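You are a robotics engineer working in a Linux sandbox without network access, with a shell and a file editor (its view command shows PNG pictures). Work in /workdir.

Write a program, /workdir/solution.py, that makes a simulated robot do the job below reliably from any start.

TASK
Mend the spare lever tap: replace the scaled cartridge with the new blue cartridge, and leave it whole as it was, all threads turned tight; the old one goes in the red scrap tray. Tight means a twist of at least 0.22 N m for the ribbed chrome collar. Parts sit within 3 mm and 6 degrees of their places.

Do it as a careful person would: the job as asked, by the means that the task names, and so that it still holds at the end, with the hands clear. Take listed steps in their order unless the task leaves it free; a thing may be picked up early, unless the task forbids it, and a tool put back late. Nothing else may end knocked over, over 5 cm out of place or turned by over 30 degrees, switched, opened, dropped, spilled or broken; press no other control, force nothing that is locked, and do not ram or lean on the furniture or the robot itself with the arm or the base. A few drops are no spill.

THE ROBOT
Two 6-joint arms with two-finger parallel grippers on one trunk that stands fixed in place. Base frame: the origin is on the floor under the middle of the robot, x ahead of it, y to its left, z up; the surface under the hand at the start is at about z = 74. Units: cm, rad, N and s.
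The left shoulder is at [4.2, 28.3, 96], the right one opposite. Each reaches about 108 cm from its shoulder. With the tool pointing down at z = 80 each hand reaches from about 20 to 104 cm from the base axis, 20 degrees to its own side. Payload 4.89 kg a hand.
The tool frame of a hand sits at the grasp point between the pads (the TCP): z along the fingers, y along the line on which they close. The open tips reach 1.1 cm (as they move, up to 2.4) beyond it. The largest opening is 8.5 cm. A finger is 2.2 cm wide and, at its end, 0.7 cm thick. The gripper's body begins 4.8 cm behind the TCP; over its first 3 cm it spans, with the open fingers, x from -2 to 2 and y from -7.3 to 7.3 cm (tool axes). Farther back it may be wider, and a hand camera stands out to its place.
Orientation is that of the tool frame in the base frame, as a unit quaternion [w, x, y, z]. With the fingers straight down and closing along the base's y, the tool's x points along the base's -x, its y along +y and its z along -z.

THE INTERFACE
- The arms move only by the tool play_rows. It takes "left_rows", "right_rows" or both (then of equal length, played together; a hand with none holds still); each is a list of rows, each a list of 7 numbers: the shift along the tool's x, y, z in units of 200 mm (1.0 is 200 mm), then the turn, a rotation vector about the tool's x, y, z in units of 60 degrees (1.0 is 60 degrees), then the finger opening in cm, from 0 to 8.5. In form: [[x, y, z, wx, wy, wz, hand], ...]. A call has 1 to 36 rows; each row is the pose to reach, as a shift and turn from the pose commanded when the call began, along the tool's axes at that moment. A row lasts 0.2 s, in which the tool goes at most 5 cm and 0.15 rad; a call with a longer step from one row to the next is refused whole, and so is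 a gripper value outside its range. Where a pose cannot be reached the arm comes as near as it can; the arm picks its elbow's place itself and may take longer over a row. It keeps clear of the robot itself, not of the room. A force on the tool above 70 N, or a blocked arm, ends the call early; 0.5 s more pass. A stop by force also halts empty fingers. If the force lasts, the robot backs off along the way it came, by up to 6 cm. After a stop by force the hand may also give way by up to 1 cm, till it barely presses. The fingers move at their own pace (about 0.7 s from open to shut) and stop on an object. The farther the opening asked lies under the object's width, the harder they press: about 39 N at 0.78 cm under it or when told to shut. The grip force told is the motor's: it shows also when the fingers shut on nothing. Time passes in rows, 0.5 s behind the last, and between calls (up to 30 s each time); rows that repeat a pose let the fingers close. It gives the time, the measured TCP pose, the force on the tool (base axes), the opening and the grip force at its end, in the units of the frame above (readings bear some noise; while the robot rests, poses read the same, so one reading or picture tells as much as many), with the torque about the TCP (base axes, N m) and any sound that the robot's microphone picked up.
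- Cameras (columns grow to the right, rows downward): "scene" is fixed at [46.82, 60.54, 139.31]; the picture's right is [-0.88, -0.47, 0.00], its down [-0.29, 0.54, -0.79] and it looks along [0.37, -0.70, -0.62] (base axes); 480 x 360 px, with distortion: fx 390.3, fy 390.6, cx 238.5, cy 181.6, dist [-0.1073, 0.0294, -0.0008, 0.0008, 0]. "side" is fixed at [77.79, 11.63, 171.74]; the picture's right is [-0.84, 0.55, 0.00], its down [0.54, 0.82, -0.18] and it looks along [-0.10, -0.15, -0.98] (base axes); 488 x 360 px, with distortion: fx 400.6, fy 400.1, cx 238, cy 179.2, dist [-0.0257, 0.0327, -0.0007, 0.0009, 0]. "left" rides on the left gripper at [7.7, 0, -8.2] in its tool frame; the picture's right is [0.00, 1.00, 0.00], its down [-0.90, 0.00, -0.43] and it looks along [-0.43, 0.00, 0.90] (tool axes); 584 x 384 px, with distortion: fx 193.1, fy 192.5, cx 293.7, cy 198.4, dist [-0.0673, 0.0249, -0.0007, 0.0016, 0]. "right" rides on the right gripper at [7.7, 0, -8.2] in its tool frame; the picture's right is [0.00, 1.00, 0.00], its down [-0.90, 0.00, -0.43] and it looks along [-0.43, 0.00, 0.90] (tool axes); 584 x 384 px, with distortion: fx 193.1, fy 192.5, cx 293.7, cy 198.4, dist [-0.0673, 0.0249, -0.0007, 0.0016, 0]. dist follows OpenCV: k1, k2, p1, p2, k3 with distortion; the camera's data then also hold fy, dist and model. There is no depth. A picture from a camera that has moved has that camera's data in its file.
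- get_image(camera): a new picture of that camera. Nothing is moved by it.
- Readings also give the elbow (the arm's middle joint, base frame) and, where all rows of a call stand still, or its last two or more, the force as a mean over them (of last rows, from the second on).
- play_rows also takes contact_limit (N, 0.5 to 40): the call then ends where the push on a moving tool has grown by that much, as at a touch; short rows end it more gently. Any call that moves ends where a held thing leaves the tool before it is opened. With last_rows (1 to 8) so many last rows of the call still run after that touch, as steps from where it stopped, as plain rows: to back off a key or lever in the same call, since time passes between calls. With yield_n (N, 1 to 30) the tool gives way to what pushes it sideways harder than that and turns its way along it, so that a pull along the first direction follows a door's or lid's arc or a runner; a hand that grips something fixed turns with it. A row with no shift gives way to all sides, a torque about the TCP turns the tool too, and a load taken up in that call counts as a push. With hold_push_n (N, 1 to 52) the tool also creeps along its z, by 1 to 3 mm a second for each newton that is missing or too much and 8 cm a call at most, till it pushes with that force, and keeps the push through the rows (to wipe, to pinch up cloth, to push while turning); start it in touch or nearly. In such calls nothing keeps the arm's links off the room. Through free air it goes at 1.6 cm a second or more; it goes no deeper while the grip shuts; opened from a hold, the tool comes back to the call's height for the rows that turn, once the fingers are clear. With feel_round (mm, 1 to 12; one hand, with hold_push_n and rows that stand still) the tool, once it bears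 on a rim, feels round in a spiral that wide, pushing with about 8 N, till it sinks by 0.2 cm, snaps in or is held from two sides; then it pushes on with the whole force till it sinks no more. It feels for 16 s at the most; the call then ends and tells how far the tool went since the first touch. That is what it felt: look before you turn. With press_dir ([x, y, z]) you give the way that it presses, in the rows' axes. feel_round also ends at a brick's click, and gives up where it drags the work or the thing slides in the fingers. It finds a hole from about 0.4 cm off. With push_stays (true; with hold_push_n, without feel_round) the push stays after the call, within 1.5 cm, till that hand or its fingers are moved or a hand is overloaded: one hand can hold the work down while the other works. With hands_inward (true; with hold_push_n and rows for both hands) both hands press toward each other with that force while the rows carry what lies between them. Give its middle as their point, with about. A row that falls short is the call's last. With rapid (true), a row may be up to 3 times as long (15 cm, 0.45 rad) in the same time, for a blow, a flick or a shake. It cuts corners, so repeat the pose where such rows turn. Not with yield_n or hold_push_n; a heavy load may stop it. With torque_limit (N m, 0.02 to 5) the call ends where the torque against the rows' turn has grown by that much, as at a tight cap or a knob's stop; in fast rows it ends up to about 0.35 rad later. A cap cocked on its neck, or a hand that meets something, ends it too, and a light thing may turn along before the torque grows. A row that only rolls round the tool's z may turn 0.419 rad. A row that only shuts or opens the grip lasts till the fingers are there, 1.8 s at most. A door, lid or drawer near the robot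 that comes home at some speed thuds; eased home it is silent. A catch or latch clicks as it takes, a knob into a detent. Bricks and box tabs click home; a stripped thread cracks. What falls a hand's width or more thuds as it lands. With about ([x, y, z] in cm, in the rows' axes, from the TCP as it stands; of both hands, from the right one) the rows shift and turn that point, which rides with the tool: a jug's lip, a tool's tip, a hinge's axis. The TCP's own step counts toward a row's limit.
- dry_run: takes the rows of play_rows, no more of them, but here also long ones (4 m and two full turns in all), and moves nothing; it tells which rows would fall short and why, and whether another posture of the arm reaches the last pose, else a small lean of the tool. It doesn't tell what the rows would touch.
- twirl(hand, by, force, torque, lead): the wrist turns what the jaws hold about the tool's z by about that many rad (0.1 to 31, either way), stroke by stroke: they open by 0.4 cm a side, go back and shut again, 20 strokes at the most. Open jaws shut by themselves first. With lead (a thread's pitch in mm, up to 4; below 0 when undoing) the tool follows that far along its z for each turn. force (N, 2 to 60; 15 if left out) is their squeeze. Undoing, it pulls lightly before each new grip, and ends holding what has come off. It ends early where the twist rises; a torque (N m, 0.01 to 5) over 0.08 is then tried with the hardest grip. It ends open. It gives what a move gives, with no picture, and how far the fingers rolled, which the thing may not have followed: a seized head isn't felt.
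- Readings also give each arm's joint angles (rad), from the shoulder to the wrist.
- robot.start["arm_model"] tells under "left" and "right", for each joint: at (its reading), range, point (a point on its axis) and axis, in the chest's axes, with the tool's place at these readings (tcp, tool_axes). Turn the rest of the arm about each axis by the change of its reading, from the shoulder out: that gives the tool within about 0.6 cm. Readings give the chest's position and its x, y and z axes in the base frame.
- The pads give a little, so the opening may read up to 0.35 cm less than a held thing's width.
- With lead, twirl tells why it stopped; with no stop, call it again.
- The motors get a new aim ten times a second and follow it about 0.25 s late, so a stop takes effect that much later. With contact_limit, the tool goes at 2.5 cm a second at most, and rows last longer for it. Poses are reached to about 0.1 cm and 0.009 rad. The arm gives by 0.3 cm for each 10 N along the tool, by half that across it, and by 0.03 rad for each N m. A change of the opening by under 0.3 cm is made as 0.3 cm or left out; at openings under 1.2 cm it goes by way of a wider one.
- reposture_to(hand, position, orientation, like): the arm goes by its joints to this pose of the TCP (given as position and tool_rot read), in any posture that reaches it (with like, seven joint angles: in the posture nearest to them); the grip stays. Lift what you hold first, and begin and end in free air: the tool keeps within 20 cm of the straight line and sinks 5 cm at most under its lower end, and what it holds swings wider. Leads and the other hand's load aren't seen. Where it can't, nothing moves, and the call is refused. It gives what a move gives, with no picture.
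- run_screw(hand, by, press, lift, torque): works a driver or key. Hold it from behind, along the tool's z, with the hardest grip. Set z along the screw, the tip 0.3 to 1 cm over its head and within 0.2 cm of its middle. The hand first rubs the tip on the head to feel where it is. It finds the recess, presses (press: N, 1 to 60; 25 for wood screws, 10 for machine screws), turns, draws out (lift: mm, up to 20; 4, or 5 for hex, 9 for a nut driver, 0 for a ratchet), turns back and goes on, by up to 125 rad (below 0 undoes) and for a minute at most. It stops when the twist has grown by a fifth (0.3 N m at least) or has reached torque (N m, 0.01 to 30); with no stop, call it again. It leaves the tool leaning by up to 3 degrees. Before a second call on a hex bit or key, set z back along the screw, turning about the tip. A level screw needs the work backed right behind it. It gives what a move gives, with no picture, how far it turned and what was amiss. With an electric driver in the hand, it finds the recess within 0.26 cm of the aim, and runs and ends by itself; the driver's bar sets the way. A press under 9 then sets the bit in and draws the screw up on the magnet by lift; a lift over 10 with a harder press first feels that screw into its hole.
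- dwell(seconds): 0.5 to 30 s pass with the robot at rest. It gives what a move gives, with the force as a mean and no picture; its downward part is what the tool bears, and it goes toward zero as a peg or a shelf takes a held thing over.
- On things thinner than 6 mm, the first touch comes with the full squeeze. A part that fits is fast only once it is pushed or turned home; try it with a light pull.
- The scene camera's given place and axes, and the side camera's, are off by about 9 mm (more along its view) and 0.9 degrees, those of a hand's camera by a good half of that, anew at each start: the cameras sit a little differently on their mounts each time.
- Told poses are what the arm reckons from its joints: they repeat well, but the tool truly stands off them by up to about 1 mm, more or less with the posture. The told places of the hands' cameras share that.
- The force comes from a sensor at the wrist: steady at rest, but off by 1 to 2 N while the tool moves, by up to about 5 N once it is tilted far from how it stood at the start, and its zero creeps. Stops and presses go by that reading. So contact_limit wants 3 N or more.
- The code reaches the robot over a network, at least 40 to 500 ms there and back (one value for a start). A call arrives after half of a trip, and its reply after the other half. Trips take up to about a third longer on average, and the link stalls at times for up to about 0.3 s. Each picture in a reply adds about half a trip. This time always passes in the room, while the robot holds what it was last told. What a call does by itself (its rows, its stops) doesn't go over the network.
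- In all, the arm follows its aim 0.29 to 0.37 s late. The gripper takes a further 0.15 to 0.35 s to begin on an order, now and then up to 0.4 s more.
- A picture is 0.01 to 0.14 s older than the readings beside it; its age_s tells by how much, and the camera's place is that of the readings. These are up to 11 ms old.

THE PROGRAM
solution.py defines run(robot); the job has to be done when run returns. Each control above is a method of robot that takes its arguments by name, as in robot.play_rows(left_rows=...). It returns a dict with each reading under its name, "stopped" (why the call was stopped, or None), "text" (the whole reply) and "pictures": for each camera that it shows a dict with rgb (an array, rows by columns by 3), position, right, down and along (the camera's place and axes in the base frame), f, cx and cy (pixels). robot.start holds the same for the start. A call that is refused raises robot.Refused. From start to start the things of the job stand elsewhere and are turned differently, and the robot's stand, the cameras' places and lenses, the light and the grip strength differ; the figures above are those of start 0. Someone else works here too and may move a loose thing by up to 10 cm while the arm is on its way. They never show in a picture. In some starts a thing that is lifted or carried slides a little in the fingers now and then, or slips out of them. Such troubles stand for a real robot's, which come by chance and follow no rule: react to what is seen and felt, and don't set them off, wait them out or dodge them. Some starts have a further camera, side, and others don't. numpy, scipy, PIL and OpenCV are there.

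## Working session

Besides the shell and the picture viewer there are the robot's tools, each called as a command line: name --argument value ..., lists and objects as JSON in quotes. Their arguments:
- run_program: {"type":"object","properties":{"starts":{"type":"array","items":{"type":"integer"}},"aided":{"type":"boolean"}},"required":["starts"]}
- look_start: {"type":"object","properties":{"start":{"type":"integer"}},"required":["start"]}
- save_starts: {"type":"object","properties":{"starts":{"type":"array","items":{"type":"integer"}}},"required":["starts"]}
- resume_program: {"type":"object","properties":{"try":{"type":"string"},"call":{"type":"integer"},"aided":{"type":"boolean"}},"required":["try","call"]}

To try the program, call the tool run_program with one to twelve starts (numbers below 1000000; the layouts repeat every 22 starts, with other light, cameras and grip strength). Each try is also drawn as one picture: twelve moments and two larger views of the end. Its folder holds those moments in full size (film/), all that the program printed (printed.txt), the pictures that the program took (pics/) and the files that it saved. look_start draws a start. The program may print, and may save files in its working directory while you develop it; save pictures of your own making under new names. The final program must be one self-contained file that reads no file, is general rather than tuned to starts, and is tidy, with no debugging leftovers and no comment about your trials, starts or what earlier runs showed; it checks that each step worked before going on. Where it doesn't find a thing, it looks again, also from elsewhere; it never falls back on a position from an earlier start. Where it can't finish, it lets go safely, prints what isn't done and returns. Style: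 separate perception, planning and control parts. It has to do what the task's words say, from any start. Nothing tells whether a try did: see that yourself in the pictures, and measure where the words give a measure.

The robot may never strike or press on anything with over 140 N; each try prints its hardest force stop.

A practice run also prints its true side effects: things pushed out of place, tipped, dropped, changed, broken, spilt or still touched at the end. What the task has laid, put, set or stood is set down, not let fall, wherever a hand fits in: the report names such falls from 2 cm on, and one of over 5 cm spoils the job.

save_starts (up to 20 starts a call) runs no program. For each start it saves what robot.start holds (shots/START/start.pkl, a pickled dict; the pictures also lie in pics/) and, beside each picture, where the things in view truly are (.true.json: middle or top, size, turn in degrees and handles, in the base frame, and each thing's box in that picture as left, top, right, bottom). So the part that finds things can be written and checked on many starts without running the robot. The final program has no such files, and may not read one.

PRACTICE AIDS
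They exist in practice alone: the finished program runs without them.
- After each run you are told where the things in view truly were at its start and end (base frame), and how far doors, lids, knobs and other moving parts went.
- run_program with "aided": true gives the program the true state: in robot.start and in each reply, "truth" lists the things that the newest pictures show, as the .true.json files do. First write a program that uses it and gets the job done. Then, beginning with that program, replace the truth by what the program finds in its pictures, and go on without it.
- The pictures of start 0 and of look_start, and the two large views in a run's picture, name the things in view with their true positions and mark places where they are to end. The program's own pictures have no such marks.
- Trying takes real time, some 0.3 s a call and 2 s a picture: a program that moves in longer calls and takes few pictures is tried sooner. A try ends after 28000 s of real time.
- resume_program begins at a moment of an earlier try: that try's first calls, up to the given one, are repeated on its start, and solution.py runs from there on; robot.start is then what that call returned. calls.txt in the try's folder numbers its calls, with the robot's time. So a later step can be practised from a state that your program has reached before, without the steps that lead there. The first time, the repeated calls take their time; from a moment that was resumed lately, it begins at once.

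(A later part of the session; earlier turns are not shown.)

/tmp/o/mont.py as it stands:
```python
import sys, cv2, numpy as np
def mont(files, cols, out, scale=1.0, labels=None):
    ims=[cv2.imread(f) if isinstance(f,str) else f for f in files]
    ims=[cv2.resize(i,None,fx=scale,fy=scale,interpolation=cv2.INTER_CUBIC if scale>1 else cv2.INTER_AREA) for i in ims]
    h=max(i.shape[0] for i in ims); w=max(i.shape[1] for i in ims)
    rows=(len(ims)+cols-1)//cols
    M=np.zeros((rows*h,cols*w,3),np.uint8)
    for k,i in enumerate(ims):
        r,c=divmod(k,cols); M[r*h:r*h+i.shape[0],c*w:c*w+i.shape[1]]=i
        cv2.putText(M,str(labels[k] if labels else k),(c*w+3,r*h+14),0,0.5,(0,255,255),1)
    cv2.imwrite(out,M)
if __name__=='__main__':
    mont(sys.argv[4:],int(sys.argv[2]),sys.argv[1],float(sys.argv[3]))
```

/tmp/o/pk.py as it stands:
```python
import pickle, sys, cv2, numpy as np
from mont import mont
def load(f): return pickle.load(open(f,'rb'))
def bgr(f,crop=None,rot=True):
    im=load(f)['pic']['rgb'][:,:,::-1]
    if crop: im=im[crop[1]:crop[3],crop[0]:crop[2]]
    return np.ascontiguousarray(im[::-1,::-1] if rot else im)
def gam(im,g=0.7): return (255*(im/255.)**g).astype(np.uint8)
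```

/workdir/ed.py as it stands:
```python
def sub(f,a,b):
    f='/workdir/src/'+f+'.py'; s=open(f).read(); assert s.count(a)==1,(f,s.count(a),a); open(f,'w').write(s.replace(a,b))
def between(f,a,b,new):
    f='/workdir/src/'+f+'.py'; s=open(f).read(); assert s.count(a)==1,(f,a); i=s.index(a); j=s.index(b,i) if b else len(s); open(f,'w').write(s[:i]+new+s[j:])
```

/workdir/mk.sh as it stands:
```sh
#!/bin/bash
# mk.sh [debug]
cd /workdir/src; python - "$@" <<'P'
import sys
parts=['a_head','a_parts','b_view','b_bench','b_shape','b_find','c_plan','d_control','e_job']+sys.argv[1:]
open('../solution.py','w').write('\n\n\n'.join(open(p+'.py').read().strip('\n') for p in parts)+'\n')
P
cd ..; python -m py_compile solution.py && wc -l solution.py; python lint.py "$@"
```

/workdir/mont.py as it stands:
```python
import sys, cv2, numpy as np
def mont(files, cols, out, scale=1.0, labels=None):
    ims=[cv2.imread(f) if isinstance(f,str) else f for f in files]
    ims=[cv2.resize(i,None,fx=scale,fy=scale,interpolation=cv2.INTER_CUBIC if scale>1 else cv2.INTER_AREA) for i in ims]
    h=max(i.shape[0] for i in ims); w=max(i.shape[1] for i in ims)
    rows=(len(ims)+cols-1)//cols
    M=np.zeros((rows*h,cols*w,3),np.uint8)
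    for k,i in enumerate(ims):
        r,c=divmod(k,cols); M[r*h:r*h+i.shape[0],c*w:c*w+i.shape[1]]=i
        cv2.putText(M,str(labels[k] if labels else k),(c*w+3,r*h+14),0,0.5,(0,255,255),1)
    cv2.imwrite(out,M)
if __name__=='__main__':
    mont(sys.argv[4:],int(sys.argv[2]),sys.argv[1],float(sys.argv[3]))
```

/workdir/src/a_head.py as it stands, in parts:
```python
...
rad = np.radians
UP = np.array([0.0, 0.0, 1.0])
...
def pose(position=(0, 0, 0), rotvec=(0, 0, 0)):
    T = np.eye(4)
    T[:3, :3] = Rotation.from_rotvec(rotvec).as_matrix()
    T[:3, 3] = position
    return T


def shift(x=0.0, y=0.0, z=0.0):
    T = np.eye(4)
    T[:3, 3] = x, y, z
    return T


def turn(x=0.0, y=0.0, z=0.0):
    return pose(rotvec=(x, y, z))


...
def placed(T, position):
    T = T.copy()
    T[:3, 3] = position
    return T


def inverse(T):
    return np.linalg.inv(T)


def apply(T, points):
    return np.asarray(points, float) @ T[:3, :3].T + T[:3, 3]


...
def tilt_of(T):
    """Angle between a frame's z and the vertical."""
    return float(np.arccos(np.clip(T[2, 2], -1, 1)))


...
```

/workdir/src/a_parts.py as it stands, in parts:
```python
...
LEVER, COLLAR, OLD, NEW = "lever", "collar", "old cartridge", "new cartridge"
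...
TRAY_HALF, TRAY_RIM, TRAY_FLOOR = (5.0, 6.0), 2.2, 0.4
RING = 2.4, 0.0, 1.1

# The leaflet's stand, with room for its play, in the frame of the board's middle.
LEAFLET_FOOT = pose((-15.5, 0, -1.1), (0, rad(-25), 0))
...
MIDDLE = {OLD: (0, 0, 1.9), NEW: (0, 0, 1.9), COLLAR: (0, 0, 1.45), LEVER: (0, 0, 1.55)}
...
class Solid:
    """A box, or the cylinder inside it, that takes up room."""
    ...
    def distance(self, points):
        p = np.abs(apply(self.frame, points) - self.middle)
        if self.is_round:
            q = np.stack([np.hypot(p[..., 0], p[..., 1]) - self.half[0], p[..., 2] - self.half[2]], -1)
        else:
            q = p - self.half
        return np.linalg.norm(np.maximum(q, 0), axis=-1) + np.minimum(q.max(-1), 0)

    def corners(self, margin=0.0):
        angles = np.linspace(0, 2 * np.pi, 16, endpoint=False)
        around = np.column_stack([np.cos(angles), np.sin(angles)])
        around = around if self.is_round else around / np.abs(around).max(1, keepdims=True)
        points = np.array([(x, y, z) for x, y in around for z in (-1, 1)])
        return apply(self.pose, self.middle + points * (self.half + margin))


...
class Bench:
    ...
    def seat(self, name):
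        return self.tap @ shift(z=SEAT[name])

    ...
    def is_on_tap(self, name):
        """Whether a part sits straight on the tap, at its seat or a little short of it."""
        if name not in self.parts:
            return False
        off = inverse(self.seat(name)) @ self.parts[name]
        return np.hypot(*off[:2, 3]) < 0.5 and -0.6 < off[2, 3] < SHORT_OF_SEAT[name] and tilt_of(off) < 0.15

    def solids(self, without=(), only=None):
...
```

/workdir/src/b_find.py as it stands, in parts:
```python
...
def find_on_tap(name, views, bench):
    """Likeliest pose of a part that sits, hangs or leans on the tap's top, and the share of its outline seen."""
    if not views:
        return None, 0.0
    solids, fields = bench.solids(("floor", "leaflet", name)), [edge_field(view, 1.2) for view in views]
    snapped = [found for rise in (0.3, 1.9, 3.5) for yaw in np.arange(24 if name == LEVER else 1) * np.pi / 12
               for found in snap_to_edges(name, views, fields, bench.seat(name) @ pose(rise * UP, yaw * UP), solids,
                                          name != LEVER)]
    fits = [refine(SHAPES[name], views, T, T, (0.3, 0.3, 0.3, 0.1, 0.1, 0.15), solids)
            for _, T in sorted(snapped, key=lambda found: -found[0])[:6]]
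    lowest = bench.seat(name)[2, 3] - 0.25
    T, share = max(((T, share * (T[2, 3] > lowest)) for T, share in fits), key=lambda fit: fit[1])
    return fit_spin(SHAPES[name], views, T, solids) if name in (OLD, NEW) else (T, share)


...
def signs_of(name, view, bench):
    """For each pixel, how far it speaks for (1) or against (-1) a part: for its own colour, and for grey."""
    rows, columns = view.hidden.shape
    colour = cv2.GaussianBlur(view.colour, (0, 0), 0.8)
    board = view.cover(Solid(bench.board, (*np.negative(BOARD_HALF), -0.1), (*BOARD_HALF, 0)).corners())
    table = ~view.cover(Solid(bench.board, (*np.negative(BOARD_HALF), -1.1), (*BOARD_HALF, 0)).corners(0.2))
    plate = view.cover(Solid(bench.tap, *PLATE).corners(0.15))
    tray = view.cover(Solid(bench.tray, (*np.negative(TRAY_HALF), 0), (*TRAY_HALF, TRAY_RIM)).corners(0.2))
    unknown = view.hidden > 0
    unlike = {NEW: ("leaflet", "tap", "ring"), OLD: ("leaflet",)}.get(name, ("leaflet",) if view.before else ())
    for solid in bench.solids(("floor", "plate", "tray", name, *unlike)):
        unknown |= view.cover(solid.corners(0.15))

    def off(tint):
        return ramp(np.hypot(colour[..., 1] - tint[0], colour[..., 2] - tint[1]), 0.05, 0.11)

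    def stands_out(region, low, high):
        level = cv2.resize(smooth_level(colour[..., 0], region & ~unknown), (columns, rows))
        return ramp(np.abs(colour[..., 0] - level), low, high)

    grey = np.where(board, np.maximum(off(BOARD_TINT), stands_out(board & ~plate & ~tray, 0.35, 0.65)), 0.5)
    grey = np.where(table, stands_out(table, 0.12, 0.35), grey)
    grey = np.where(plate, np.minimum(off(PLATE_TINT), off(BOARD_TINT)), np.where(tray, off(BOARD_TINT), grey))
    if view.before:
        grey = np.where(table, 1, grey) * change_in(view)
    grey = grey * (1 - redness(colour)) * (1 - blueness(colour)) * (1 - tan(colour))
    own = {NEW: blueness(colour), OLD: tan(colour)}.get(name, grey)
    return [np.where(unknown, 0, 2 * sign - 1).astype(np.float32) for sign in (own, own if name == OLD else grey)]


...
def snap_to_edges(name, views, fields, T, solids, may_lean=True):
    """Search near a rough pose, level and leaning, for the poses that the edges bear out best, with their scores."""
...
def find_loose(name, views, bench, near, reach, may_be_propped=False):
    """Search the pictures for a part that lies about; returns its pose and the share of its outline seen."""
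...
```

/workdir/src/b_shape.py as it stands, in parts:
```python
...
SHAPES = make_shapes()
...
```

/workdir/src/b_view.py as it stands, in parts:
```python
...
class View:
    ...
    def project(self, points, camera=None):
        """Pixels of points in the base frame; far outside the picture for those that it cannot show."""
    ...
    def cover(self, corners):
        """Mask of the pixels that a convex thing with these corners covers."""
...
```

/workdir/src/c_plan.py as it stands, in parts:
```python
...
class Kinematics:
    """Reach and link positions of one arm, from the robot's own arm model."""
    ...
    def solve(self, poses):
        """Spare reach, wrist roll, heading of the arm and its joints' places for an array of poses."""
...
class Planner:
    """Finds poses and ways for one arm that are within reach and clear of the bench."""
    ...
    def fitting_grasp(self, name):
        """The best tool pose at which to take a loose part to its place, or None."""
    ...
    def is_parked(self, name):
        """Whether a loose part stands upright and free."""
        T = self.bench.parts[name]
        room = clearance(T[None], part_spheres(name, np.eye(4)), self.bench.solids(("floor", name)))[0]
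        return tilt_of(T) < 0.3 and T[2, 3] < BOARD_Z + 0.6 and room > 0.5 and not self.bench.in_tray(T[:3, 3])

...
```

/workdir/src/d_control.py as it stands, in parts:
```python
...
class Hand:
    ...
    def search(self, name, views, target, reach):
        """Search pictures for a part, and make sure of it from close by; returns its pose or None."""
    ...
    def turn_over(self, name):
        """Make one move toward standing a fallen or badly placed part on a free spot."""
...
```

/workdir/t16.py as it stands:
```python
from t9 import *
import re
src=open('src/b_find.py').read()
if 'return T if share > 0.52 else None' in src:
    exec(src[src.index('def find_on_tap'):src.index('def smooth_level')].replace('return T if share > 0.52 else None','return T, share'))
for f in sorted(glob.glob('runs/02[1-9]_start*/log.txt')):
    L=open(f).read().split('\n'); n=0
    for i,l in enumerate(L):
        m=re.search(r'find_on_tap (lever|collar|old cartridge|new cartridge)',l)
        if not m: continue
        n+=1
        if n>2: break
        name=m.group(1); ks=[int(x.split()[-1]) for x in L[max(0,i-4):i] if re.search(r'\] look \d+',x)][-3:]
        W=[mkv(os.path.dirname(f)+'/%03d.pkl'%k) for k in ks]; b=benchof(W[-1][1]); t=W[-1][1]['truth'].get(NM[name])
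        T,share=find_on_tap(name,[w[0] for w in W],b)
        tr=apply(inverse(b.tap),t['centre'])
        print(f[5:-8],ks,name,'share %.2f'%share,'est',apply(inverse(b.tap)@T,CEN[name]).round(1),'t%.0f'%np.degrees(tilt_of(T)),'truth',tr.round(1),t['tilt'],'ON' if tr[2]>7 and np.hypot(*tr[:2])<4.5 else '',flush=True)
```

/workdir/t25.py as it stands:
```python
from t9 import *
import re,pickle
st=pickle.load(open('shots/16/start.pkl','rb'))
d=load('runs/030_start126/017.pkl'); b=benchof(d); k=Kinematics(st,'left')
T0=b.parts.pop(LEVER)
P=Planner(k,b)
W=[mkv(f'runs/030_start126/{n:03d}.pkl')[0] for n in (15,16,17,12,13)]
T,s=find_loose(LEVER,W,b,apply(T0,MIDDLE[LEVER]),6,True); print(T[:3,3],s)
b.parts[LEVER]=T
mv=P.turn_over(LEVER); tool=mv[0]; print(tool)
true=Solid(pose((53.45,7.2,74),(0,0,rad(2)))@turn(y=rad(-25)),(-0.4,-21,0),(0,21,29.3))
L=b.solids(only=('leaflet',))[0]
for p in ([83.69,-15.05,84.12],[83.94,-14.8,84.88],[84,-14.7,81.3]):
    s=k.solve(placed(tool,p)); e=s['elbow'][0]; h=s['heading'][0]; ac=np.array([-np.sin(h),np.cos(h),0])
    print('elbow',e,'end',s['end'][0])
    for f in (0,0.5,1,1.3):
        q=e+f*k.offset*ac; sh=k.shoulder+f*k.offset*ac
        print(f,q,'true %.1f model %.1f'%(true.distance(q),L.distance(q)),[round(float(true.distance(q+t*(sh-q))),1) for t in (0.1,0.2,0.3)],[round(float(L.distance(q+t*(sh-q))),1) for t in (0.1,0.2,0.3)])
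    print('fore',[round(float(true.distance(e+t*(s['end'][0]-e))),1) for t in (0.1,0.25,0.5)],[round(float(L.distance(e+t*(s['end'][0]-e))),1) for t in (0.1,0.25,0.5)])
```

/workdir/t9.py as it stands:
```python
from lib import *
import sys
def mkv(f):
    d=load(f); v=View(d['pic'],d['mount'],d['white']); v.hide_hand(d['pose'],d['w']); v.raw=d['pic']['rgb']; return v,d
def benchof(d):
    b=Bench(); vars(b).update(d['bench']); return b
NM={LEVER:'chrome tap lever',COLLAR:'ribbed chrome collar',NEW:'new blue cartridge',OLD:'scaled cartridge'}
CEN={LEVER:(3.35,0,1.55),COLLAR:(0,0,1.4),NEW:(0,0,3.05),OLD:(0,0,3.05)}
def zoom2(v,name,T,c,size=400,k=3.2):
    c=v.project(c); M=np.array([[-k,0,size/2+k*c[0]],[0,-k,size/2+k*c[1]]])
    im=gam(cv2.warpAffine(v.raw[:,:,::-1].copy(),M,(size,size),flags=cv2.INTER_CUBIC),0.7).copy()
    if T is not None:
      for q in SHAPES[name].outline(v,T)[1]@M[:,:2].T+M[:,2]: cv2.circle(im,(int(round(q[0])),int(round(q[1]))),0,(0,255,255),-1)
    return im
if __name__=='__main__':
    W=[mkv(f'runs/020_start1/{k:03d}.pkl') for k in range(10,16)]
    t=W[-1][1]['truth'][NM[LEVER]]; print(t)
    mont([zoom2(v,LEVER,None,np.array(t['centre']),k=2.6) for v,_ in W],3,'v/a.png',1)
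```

View /workdir/v/a.png

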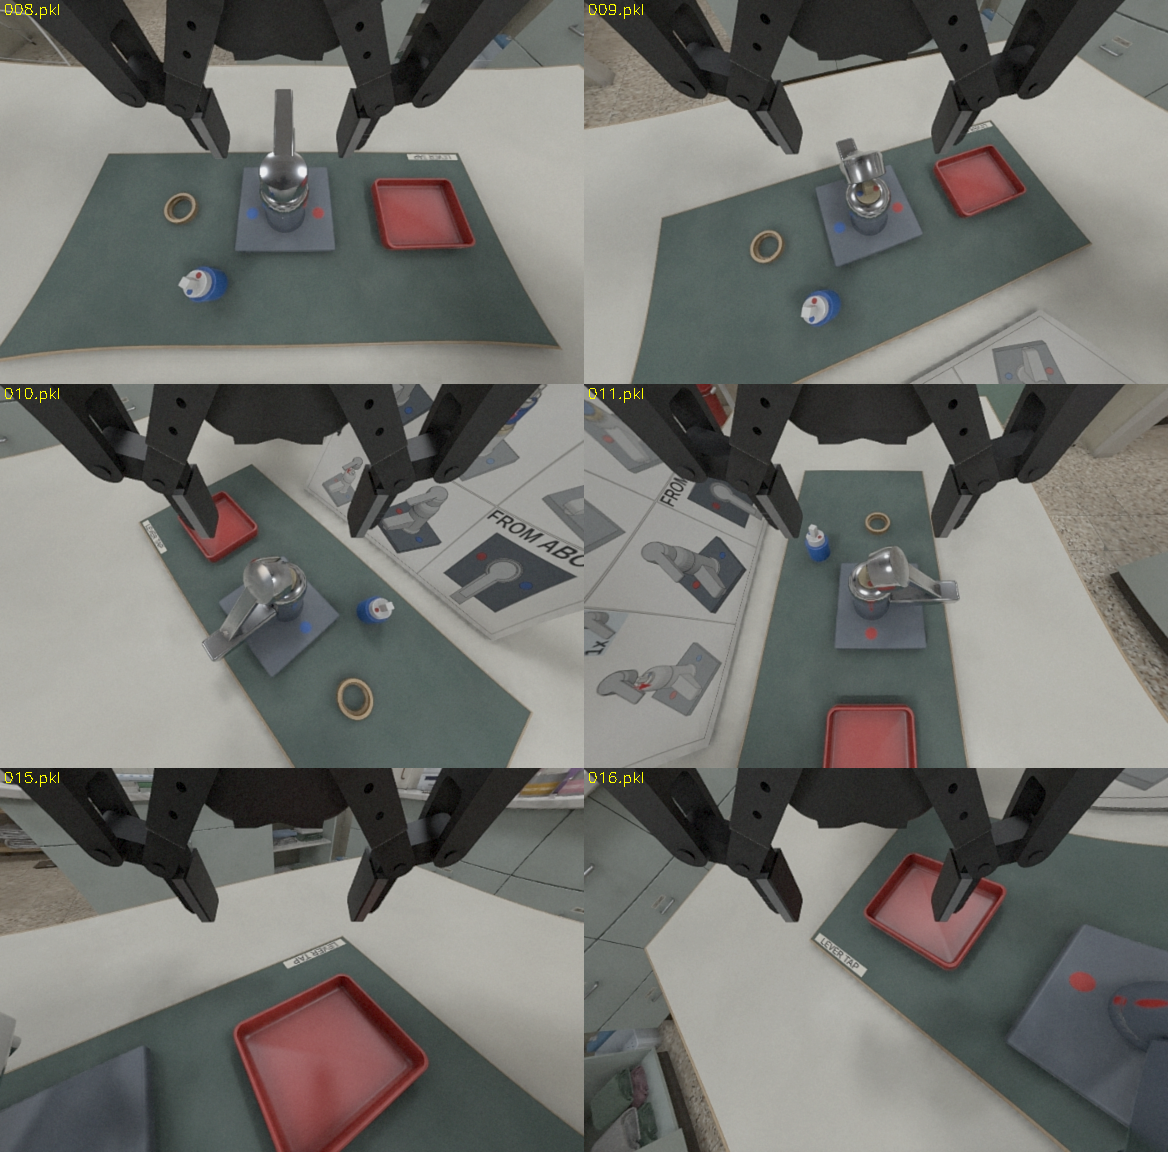

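```bash
cd /workdir; export OMP_NUM_THREADS=1; python - <<'P'
from ed import *
sub('a_parts','''RING = 2.4, 0.0, 1.1
''','''RING = 2.4, 0.0, 1.1
LABEL = (11.6, -30.1, 0.0), (13.1, -20.9, 0.02)
''')
sub('b_find','''    unknown = view.hidden > 0
    unlike''','''    unknown = (view.hidden > 0) | view.cover(Solid(bench.board, *LABEL).corners(0.15))
    unlike''')
sub('b_find','''    snapped = [found for rise in (0.3, 1.9, 3.5) for yaw in np.arange(24 if name == LEVER else 1) * np.pi / 12
               for found in snap_to_edges(name, views, fields, bench.seat(name) @ pose(rise * UP, yaw * UP), solids,
                                          name != LEVER)]
''','''    perches = [shift(z=rise) for rise in (0.3, 1.9, 3.5)]
    if name == LEVER:
        perches += [pose((0.6, 0, 0.9), (0, pitch, 0)) for pitch in (0.3, 0.6, 0.9, 1.2)]
        perches = [turn(z=yaw) @ perch for perch in perches for yaw in np.arange(24) * np.pi / 12]
    snapped = [found for perch in perches
               for found in snap_to_edges(name, views, fields, bench.seat(name) @ perch, solids, name != LEVER)]
''')
P
./mk.sh; cat lib.py | head -40
cat > t26.py <<'P'
from t9 import *
import time
W=[mkv(f'runs/030_start126/{k:03d}.pkl') for k in (9,10,11)]; b=benchof(W[-1][1]); t=W[-1][1]['truth'][NM[LEVER]]
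t0=time.time(); T,share=find_on_tap(LEVER,[w[0] for w in W],b); print(time.time()-t0)
print(share, apply(T,CEN[LEVER]), t['centre'], np.degrees(tilt_of(T)), t['tilt'], inverse(b.tap)@T)
ims=[zoom2(v,LEVER,T,np.array(t['centre'])) for v,_ in W]
import pickle
st=pickle.load(open('shots/16/start.pkl','rb')); P=Planner(Kinematics(st,'left'),b); b.parts[LEVER]=T
print(b.is_on_tap(LEVER),P.is_parked(LEVER),P.fitting_grasp(LEVER))
t0=time.time(); mv=P.turn_over(LEVER); print(mv,time.time()-t0)
if mv: print(inverse(T)@mv[0])
# label overlay
for r in ('030_start114','030_start122','030_start123','030_start124','030_start125','030_start127'):
    v,d=mkv(f'runs/{r}/002.pkl'); bb=benchof(load(f'runs/{r}/008.pkl')); v.camera=v.told@load(f'runs/{r}/008.pkl')['mount']
    m=v.cover(Solid(bb.board,*LABEL).corners(0.15)); im=gam(v.raw[:,:,::-1].copy(),0.7).copy()
    c=v.project(apply(bb.board,(12.3,-25.5,0))); k=4; M=np.array([[-k,0,200+k*c[0]],[0,-k,200+k*c[1]]])
    z=cv2.warpAffine(im,M,(400,400),flags=cv2.INTER_CUBIC); mm=cv2.warpAffine(m.astype(np.uint8),M,(400,400),flags=cv2.INTER_NEAREST)
    cv2.drawContours(z,cv2.findContours(mm,cv2.RETR_LIST,cv2.CHAIN_APPROX_NONE)[0],-1,(0,0,255),1); ims.append(z)
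mont(ims,3,'v/a.png',1)
P
python t26.py
```

```text
2471 solution.py
import glob, os, pickle, time
for _f in ['a_head','a_parts']+sorted(os.path.basename(f)[:-3] for f in glob.glob('/workdir/src/b_*.py') if 'b_view' not in f and 0)+['b_view']+[x for x in ['b_bench','b_shape','b_find'] if os.path.exists(f'/workdir/src/{x}.py')]+['c_plan']:
    exec(compile(open(f'/workdir/src/{_f}.py').read(),f'/workdir/src/{_f}.py','exec'))
from mont import mont
from pk import load, bgr, gam
np.set_printoptions(suppress=True,precision=3,linewidth=200)
S18=[0,1,2,3,4,5,6,7,8,9,10,16]
def files(s,tag,run='018'): return sorted(glob.glob(f'/workdir/runs/{run}_start{s}/*_{tag}.pkl'))
def true_tap(d):
    c=d['truth']['ribbed chrome collar']; return pose((*c['centre'][:2],75.1),(0,0,rad(c['yaw']-90)))
8.529288291931152
0.470722298496843 [77.399  3.764 85.268] [77.6, 3.8, 85.4] 53.292864470605046 54 [[ 0.6   -0.034  0.799  0.869]
 [-0.031  0.997  0.066 -0.187]
 [-0.799 -0.064  0.598 11.932]
 [ 0.     0.     0.     1.   ]]
False False None
(array([[-0.943, -0.03 , -0.331, 75.955],
       [-0.007,  0.997, -0.071,  3.98 ],
       [ 0.332, -0.064, -0.941, 89.307],
       [ 0.   ,  0.   ,  0.   ,  1.   ]]), 4.15, array([[-0.603,  0.707,  0.37 , 71.461],
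       [ 0.603,  0.707, -0.37 , 30.42 ],
       [-0.523,  0.   , -0.853, 78.023],
       [ 0.   ,  0.   ,  0.   ,  1.   ]]), array([[ 0.707,  0.707,  0.   , 71.914],
       [-0.707,  0.707,  0.   , 29.967],
       [ 0.   ,  0.   ,  1.   , 75.087],
       [ 0.   ,  0.   ,  0.   ,  1.   ]])) 14.936946392059326
[[-0.831  0.     0.556 -0.751]
 [ 0.     1.     0.    -0.   ]
 [-0.556  0.    -0.831  2.824]
 [ 0.     0.     0.     1.   ]]
```

View /workdir/v/a.png

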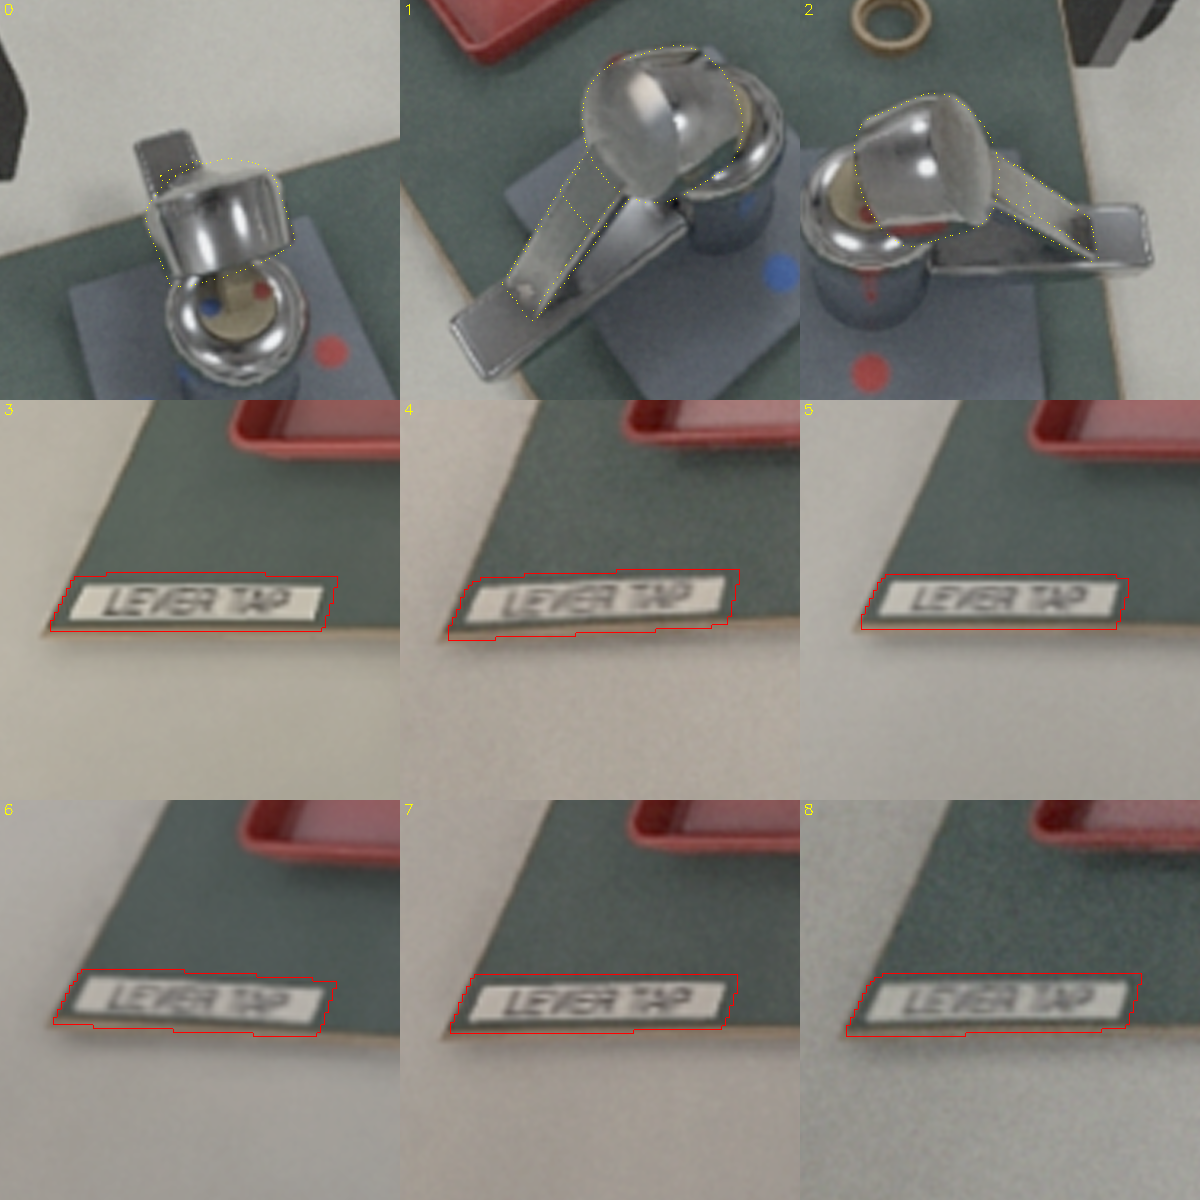

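```bash
cd /workdir; export OMP_NUM_THREADS=1; sed -i "s#runs/02\[1-9\]_start#runs/0[23][0-9]_start#" t16.py; timeout 560 python t16.py
```

```text
020_start16 [34, 35, 36] lever share 0.53 est [ 3.4  0.  12.6] t0 truth [ 3.2  0.  12.7] 0 ON
020_start16 [37, 38, 39] lever share 0.54 est [ 3.4  0.  12.6] t0 truth [ 3.2  0.  12.7] 0 ON
020_start3 [33, 34, 35] lever share 0.64 est [ 3.4  0.1 12.6] t1 truth [ 3.4  0.2 12.7] 0 ON
020_start3 [36, 37, 38] lever share 0.65 est [ 3.4  0.1 12.6] t1 truth [ 3.4  0.2 12.7] 0 ON
022_start13 [47, 48, 49] lever share 0.61 est [ 3.4  0.  12.6] t1 truth [ 3.3  0.  12.6] 0 ON
022_start14 [19, 20, 21] old cartridge share 0.30 est [ 1.   0.2 11.1] t23 truth [ -1.9 -11.8   3. ] 60 
022_start19 [9, 10, 11] lever share 0.67 est [ 3.4  0.  12.6] t7 truth [ 3.3  0.  12.6] 7 ON
022_start19 [28, 29, 30] new cartridge share 0.37 est [-0.2 -0.   9.1] t20 truth [-2.1 10.   1.8] 108 
023_start27 [10, 11, 12] lever share 0.32 est [ 3.7 -0.3 10. ] t65 truth [-7.5 -4.2  1.5] 0 
023_start28 [10, 11, 12] lever share 0.23 est [ 1.7 -0.6  8.3] t79 truth [7.4 9.8 1.5] 0 
023_start29 [23, 24, 25] new cartridge share 0.34 est [ 0.3 -0.3  9.1] t23 truth [ 2.2 10.2  1.8] 90 
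025_start23 [18, 19, 20] old cartridge share 0.63 est [ 0.8 -0.8 10.7] t29 truth [ 0.8 -0.9 10.7] 29 ON
025_start37 [14, 15, 16] collar share 0.41 est [ 0.1 -0.1  9.4] t5 truth [-0.  -0.1  9.5] 0 ON
025_start37 [47, 48, 49] collar share 0.40 est [ 0.1 -0.1  9.5] t5 truth [-0.  -0.1  9.5] 0 ON
025_start45 [29, 30, 31] collar share 0.33 est [ 0.4 -0.4  8.8] t14 truth [-19.4   2.7   1.5] 128 
025_start45 [59, 60, 61] collar share 0.31 est [0.6 0.1 9.5] t27 truth [-19.4   2.7   1.5] 128 
026_start45 [1, 2, 3] collar share 0.25 est [-0.4 -0.1  8.9] t17 truth [-19.4   2.7   1.5] 128 
026_start45 [44, 45, 46] collar share 0.30 est [0.3 0.  9.6] t3 truth [-19.4   2.7   1.5] 128 
027_start45 [1, 2, 3] collar share 0.28 est [-0.1  0.   9.4] t8 truth [-19.4   2.7   1.5] 128 
028_start48 [13, 14, 15] collar share 0.61 est [ 0.  -0.   9.5] t2 truth [0.1 0.  9.5] 0 ON
028_start48 [33, 34, 35] collar share 0.34 est [ 0.5 -0.1  9.1] t20 truth [2.7 4.3 2.8] 0 
028_start49 [14, 15, 16] collar share 0.52 est [-0.4 -0.8 11. ] t24 truth [-0.4 -0.7 11.2] 42 ON
028_start50 [14, 15, 16] collar share 0.55 est [ 0.  -0.   9.5] t3 truth [ 0.  -0.   9.5] 0 ON
030_start122 [23, 24, 25] new cartridge share 0.32 est [-0.1 -0.5 10.5] t21 truth [-3.9 11.8  1.8] 90 
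030_start123 [13, 14, 15] collar share 0.55 est [ 0.1 -0.   9.5] t3 truth [-0.1  0.   9.5] 0 ON
030_start126 [9, 10, 11] lever share 0.47 est [ 4.1 -0.2 10.2] t53 truth [ 4.3 -0.2 10.3] 54 ON
```

```bash
cd /workdir; grep -h "find_loose" runs/02[4-8]_start*/log.txt runs/030*/log.txt | python -c "
import sys,re,numpy as np
good=[];bad=[]
for l in sys.stdin:
    m=re.search(r'find_loose (.*?) -> .*, ([0-9.]+)\) ERR \[(.*?)\]',l)
    if not m: continue
    e=np.linalg.norm([float(x) for x in m.group(3).split()]); (good if e<1.5 else bad).append((m.group(1)[:3],float(m.group(2))))
for n in ('lev','col','old','new'):
    print(n,'good',sorted(round(s,2) for k,s in good if k==n)[:25]); print(n,'bad ',sorted(round(s,2) for k,s in bad if k==n)[::-1][:25])
"
```

```text
lev good [0.45, 0.47, 0.56, 0.57, 0.58, 0.6, 0.61, 0.62]
lev bad  [0.46, 0.39]
col good [0.26, 0.29, 0.29, 0.29, 0.3, 0.3, 0.3, 0.3, 0.31, 0.31, 0.31, 0.32, 0.32, 0.33, 0.34, 0.34, 0.34, 0.35, 0.35, 0.35, 0.36, 0.36, 0.36, 0.37, 0.37]
col bad  [0.45, 0.45, 0.43, 0.42, 0.42, 0.42, 0.41, 0.41, 0.41, 0.41, 0.4, 0.4, 0.4, 0.4, 0.39, 0.39, 0.39, 0.38, 0.38, 0.38, 0.38, 0.38, 0.38, 0.38, 0.37]
old good [0.67, 0.69]
old bad  []
new good [0.61, 0.61, 0.65, 0.65, 0.68, 0.69, 0.69, 0.7, 0.7, 0.71, 0.71, 0.72, 0.73, 0.75, 0.75, 0.75, 0.76, 0.76, 0.76, 0.76, 0.76, 0.77, 0.77, 0.77, 0.78]
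new bad  []
```

```bash
cd /workdir; export OMP_NUM_THREADS=1; git -C . status 2>/dev/null | head -1; mkdir -p /tmp/o; sed -i 's/T,s=find_loose.*/T=T0/' t25.py; python t25.py; cat t8.py; python - <<'P'
import pickle,numpy as np
st=pickle.load(open('/workdir/shots/16/start.pkl','rb'))
np.set_printoptions(suppress=True,precision=2)
m=st['arm_model']['left']
print(np.array(m['point'])+st['chest position']); print(np.array(m['axis'])); print(st['left_elbow'],st['left_position'])
P
```

```text
[[ -0.05    0.924   0.38   82.122]
 [  0.968   0.139  -0.21  -15.951]
 [ -0.247   0.357  -0.901  78.544]
 [  0.      0.      0.      1.   ]]
elbow [ 40.046  23.728 113.729] end [ 72.894   6.109 101.586]
0 [ 40.046  23.728 113.729] true 13.2 model 12.5 [12.0, 11.9, 13.0] [12.0, 12.5, 14.0]
0.5 [ 36.88   17.825 113.729] true 13.7 model 13.5 [13.4, 14.1, 15.7] [13.7, 14.8, 16.7]
1 [ 33.713  11.921 113.729] true 15.0 model 15.0 [15.4, 16.7, 18.6] [15.7, 17.3, 19.6]
1.3 [ 31.813   8.379 113.729] true 16.0 model 16.0 [16.8, 18.4, 20.5] [17.1, 18.9, 21.3]
fore [12.3, 12.7, 17.2] [10.9, 10.5, 14.8]
elbow [ 40.018  23.917 113.975] end [ 73.08    6.352 102.346]
0 [ 40.018  23.917 113.975] true 13.4 model 12.7 [12.2, 12.1, 13.2] [12.3, 12.6, 14.1]
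0.5 [ 36.875  18.001 113.975] true 13.9 model 13.8 [13.6, 14.2, 15.8] [13.8, 14.9, 16.8]
1 [ 33.732  12.085 113.975] true 15.2 model 15.2 [15.5, 16.8, 18.7] [15.9, 17.4, 19.6]
1.3 [ 31.846   8.536 113.975] true 16.2 model 16.2 [16.9, 18.4, 20.5] [17.2, 19.0, 21.3]
fore [12.6, 13.0, 17.5] [11.2, 10.8, 15.1]
elbow [ 40.646  23.645 112.433] end [73.118  6.45  98.767]
0 [ 40.646  23.645 112.433] true 11.9 model 11.1 [10.7, 10.8, 12.1] [10.8, 11.4, 13.1]
0.5 [ 37.511  17.724 112.433] true 12.3 model 12.1 [12.1, 13.0, 14.8] [12.4, 13.7, 15.9]
1 [ 34.376  11.804 112.433] true 13.5 model 13.5 [14.1, 15.6, 17.8] [14.5, 16.3, 18.8]
1.3 [ 32.495   8.252 112.433] true 14.6 model 14.6 [15.6, 17.3, 19.7] [15.9, 18.0, 20.5]
fore [11.0, 11.7, 16.7] [9.5, 9.4, 14.3]
from lib import *
def mkbench(s):
    st=pickle.load(open(f'shots/{s}/start.pkl','rb')); import json
    tr={t['name']:t for f in glob.glob(f'shots/{s}/pics/*.true.json') for t in (lambda j: j if isinstance(j,list) else j.get('things',j))(json.load(open(f)))}
    c=tr['ribbed chrome collar']; tap=pose((*c['centre'][:2],75.1),(0,0,rad(c['yaw']-90)))
    b=Bench(); b.tap=tap; b.board=tap@shift(-2); b.tray=tap@shift(0,-19); b.ring=tap@shift(2,14.5)
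    b.parts={n:b.seat(n) for n in (LEVER,COLLAR,OLD)}; b.parts[NEW]=pose((*tr['new blue cartridge']['centre'][:2],75.2),(0.13,0,0))
    kin=min((Kinematics(st,k) for k in ('left','right')),key=lambda k:np.linalg.norm(k.shoulder-b.board[:3,3]))
    return b,Planner(kin,b)
def d(T,b): return 'None' if T is None else '%s t%.0f'%(np.round(apply(inverse(b.tap),T[:3,3]),1),np.degrees(tilt_of(T@FLIP)))
if __name__=='__main__':
  for s in (4,7,1):
    b,p=mkbench(s); print('---',s,b.tap[:2,3],p.kin.shoulder[1],'new',d(b.parts[NEW],b)); t=time.time()
    for n in (LEVER,COLLAR):
        g=p.on_tap_grasp(n); held=inverse(g)@b.parts.pop(n); g=raised(g,3 if n==LEVER else p.lift(g,4.9,(n,held))); T=p.parking(n,held,g)
        w=p.way(g,raised(T,1.2),WIDTH[n],(n,held)); print(n,'park',d(T,b),'yaw %.0f'%np.degrees(yaw_of(inverse(b.tap)@T@held)),len(w),[round(x[2,3]-75.1,1) for x in w[::3]],'%.1f'%(time.time()-t))
        b.parts[n]=T@held; print('   parked',p.is_parked(n))
    g=p.old_grasp(); held=inverse(g)@b.parts.pop(OLD); T,c=p.in_tray(held,g); print('old',d(g,b),d(T,b),c,len(p.way(raised(g,3.6),raised(T,3),3.5,(OLD,held))),'%.1f'%(time.time()-t)); b.parts[OLD]=T@held
    for n in (NEW,COLLAR,LEVER):
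        g=p.fitting_grasp(n); held=inverse(g)@b.parts.pop(n); T,c=p.over_tap(n,held,g); w=p.way(raised(g,1.2),T,WIDTH[n],(n,held)); print(n,d(g,b),d(T,b),'%.1f'%c,len(w),p.kin.solve([g,T])['roll'],'%.1f'%(time.time()-t)); b.parts[n]=b.seat(n)
    for n,k in ((NEW,1),(COLLAR,1),(COLLAR,2),(LEVER,1),(LEVER,3)):
        keep=b.parts[n]; b.parts[n]=b.tap@pose((8,-11,0),(0,0,1.0))@RESTS[n][k]
        for i in range(3):
            t=time.time(); m=p.turn_over(n)
            if m is None: print(n,k,'NONE'); break
            T=b.parts.pop(n); held=inverse(m[0])@T; w=p.way(raised(m[0],1.2),raised(m[2],1.2),m[1],(n,held))
            print(n,k,'take',d(m[0],b),m[1],'leave',d(m[2],b),'lean %.0f'%np.degrees(gap(m[2]@held,m[3])[1]),'tilt %.0f'%np.degrees(tilt_of(m[3])),w and len(w),'%.1fs'%(time.time()-t)); b.parts[n]=m[3]
            if p.is_parked(n): break
        b.parts[n]=keep
[[  6.    41.99  96.01]
 [  5.52  28.2   96.01]
 [  5.52  28.2   96.01]
 [  6.56  41.27 138.51]
 [ 45.56  39.9  134.77]
 [ 45.11  27.21 134.77]
 [ 55.11  26.85 124.78]]
[[ 0.    0.   -1.  ]
 [ 0.04  1.    0.  ]
 [ 0.    0.    0.  ]
 [ 0.04  1.    0.  ]
 [-0.04 -1.    0.  ]
 [ 1.   -0.04  0.  ]
 [-0.    0.    1.  ]]
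[6.59, 41.31, 138.51] [55.14, 26.83, 110.55]
```

```bash
cd /workdir; export OMP_NUM_THREADS=1; cat > t25.py <<'P'
import lib
from t9 import *
import re,pickle
st=pickle.load(open('shots/16/start.pkl','rb'))
d=load('runs/030_start126/017.pkl'); b=benchof(d); k=Kinematics(st,'left')
T0=b.parts.pop(LEVER)
P=Planner(k,b)
W=[mkv(f'runs/030_start126/{n:03d}.pkl')[0] for n in (15,16,17,12,13)]
T,s=find_loose(LEVER,W,b,apply(T0,MIDDLE[LEVER]),6,True); print('masked',None if T is None else T[:3,3],s)
V=[mkv(f'runs/030_start126/{n:03d}.pkl')[0] for n in (12,13,14)]
T,s=find_loose(LEVER,V,b,b.tap[:3,3],24); print('masked sweep',None if T is None else T[:3,3],s)
lib.LABEL=(111.6, -30.1, 0.0), (113.1, -20.9, 0.02)
T,s=find_loose(LEVER,W,b,apply(T0,MIDDLE[LEVER]),6,True); print(T[:3,3],s)
b.parts[LEVER]=T
mv=P.turn_over(LEVER); tool=mv[0]; print(tool); pickle.dump((tool,T),open('/tmp/o/blocked.pkl','wb'))
true=Solid(pose((53.45,7.2,74),(0,0,rad(2)))@turn(y=rad(-25)),(-0.4,-21,0),(0,21,29.3))
L=b.solids(only=('leaflet',))[0]
for p in ([83.69,-15.05,84.12],[83.94,-14.8,84.88],[84,-14.7,81.3]):
    s=k.solve(placed(tool,p)); e=s['elbow'][0]; h=s['heading'][0]; ac=np.array([-np.sin(h),np.cos(h),0])
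    print('elbow',e,'end',s['end'][0],s['spare'])
    for f in (0,0.5,1,1.3):
        q=e+f*k.offset*ac; sh=k.shoulder+f*k.offset*ac
        print(f,q,'true %.1f model %.1f'%(true.distance(q),L.distance(q)),[round(float(true.distance(q+t*(sh-q))),1) for t in (0.1,0.2,0.3)],[round(float(L.distance(q+t*(sh-q))),1) for t in (0.1,0.2,0.3)])
    print('fore',[round(float(true.distance(e+t*(s['end'][0]-e))),1) for t in (0.1,0.25,0.5)],[round(float(L.distance(e+t*(s['end'][0]-e))),1) for t in (0.1,0.25,0.5)])
P
python t25.py; grep -n "elbow" runs/030_start126/*.txt | head -3; ls runs/030_start126 | grep -v pkl
```

```text
masked [ 76.375 -20.956  77.141] 0.16056796485123473
masked sweep [74.734  3.397 83.855] 0.5013841683028432
[ 83.696 -18.048  77.423] 0.38836652668057925
[[  0.106  -0.992  -0.074  83.687]
 [ -0.812  -0.044  -0.582 -17.291]
 [  0.574   0.122  -0.81   77.625]
 [  0.      0.      0.      1.   ]]
elbow [ 44.301  28.155 108.185] end [ 80.733  14.995 102.155] [2.01]
0 [ 44.301  28.155 108.185] true 8.6 model 6.7 [6.7, 7.1, 9.5] [5.9, 7.1, 10.0]
0.5 [ 42.025  21.854 108.185] true 7.8 model 6.6 [6.8, 7.8, 10.4] [6.9, 8.7, 11.7]
1 [ 39.749  15.554 108.185] true 7.7 model 7.3 [7.9, 9.8, 12.7] [8.2, 10.6, 13.8]
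1.3 [ 38.383  11.773 108.185] true 8.0 model 7.9 [8.9, 11.1, 14.1] [9.2, 11.9, 15.1]
fore [10.3, 14.3, 21.8] [7.7, 11.6, 19.2]
elbow [ 44.34   28.295 108.22 ] end [ 80.922  15.229 102.94 ] [1.847]
0 [ 44.34   28.295 108.22 ] true 8.7 model 6.7 [6.7, 7.1, 9.5] [6.0, 7.2, 10.1]
0.5 [ 42.087  21.987 108.22 ] true 7.8 model 6.7 [6.8, 7.8, 10.3] [6.9, 8.7, 11.6]
1 [ 39.834  15.678 108.22 ] true 7.7 model 7.3 [7.9, 9.8, 12.6] [8.2, 10.6, 13.8]
1.3 [ 38.481  11.893 108.22 ] true 8.0 model 7.9 [8.8, 11.0, 14.0] [9.2, 11.8, 15.0]
fore [10.4, 14.5, 22.1] [7.9, 11.7, 19.5]
elbow [ 44.711  28.219 106.889] end [80.961 15.323 99.369] [2.073]
0 [ 44.711  28.219 106.889] true 7.7 model 5.5 [5.6, 6.2, 8.9] [4.7, 6.3, 9.5]
0.5 [ 42.466  21.907 106.889] true 6.6 model 5.3 [5.6, 6.9, 9.7] [5.7, 7.9, 11.1]
1 [ 40.221  15.595 106.889] true 6.4 model 5.9 [6.7, 8.9, 12.1] [7.1, 9.9, 13.3]
1.3 [ 38.874  11.809 106.889] true 6.6 model 6.5 [7.7, 10.3, 13.5] [8.1, 11.1, 14.6]
fore [9.7, 14.0, 21.3] [7.0, 11.2, 18.6]
calls.txt
film
film.png
log.txt
pics
printed.txt
solution.py
```

```bash
cd /workdir; export OMP_NUM_THREADS=1; cat > t27.py <<'P'
from t9 import *
d=load('runs/030_start126/014.pkl'); b=benchof(d); b.parts.pop(LEVER,None)
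V=[mkv(f'runs/030_start126/{n:03d}.pkl')[0] for n in (12,13,14)]
T,s=find_loose(LEVER,V,b,b.tap[:3,3],24); print(inverse(b.tap)@T,s)
pts=apply(T,SHAPES[LEVER].patches)
print([round(float(x.distance(pts).min()),2) for x in b.solids(only=('tap',COLLAR,OLD))])
ims=[zoom2(v,LEVER,T,apply(T,CEN[LEVER]),k=4.5) for v in V]
W=[mkv(f'runs/030_start126/{n:03d}.pkl')[0] for n in (9,10,11)]
T,s=find_loose(LEVER,W+V[:2],b,apply(T,MIDDLE[LEVER]),6,True); print(inverse(b.tap)@T,s)
pts=apply(T,SHAPES[LEVER].patches)
print([round(float(x.distance(pts).min()),2) for x in b.solids(only=('tap',COLLAR,OLD))])
ims+=[zoom2(v,LEVER,T,apply(T,CEN[LEVER])) for v in W]
mont(ims,3,'v/a.png',1)
P
python t27.py
```

```text
[[ 0.998 -0.039 -0.058  1.456]
 [-0.013 -0.919  0.393 -0.565]
 [-0.069 -0.391 -0.918  8.768]
 [ 0.     0.     0.     1.   ]] 0.5013841683028432
[-1.15, -1.68, -0.47, -1.4, -1.18, 0.23, 1.6]
[[ 0.01  -0.013  1.     7.945]
 [-0.957  0.288  0.013 -0.935]
 [-0.288 -0.957 -0.01   2.082]
 [ 0.     0.     0.     1.   ]] 0.3433484447420897
[-0.51, 5.57, 6.86, 6.57, 6.66, 8.77, 10.11]
```

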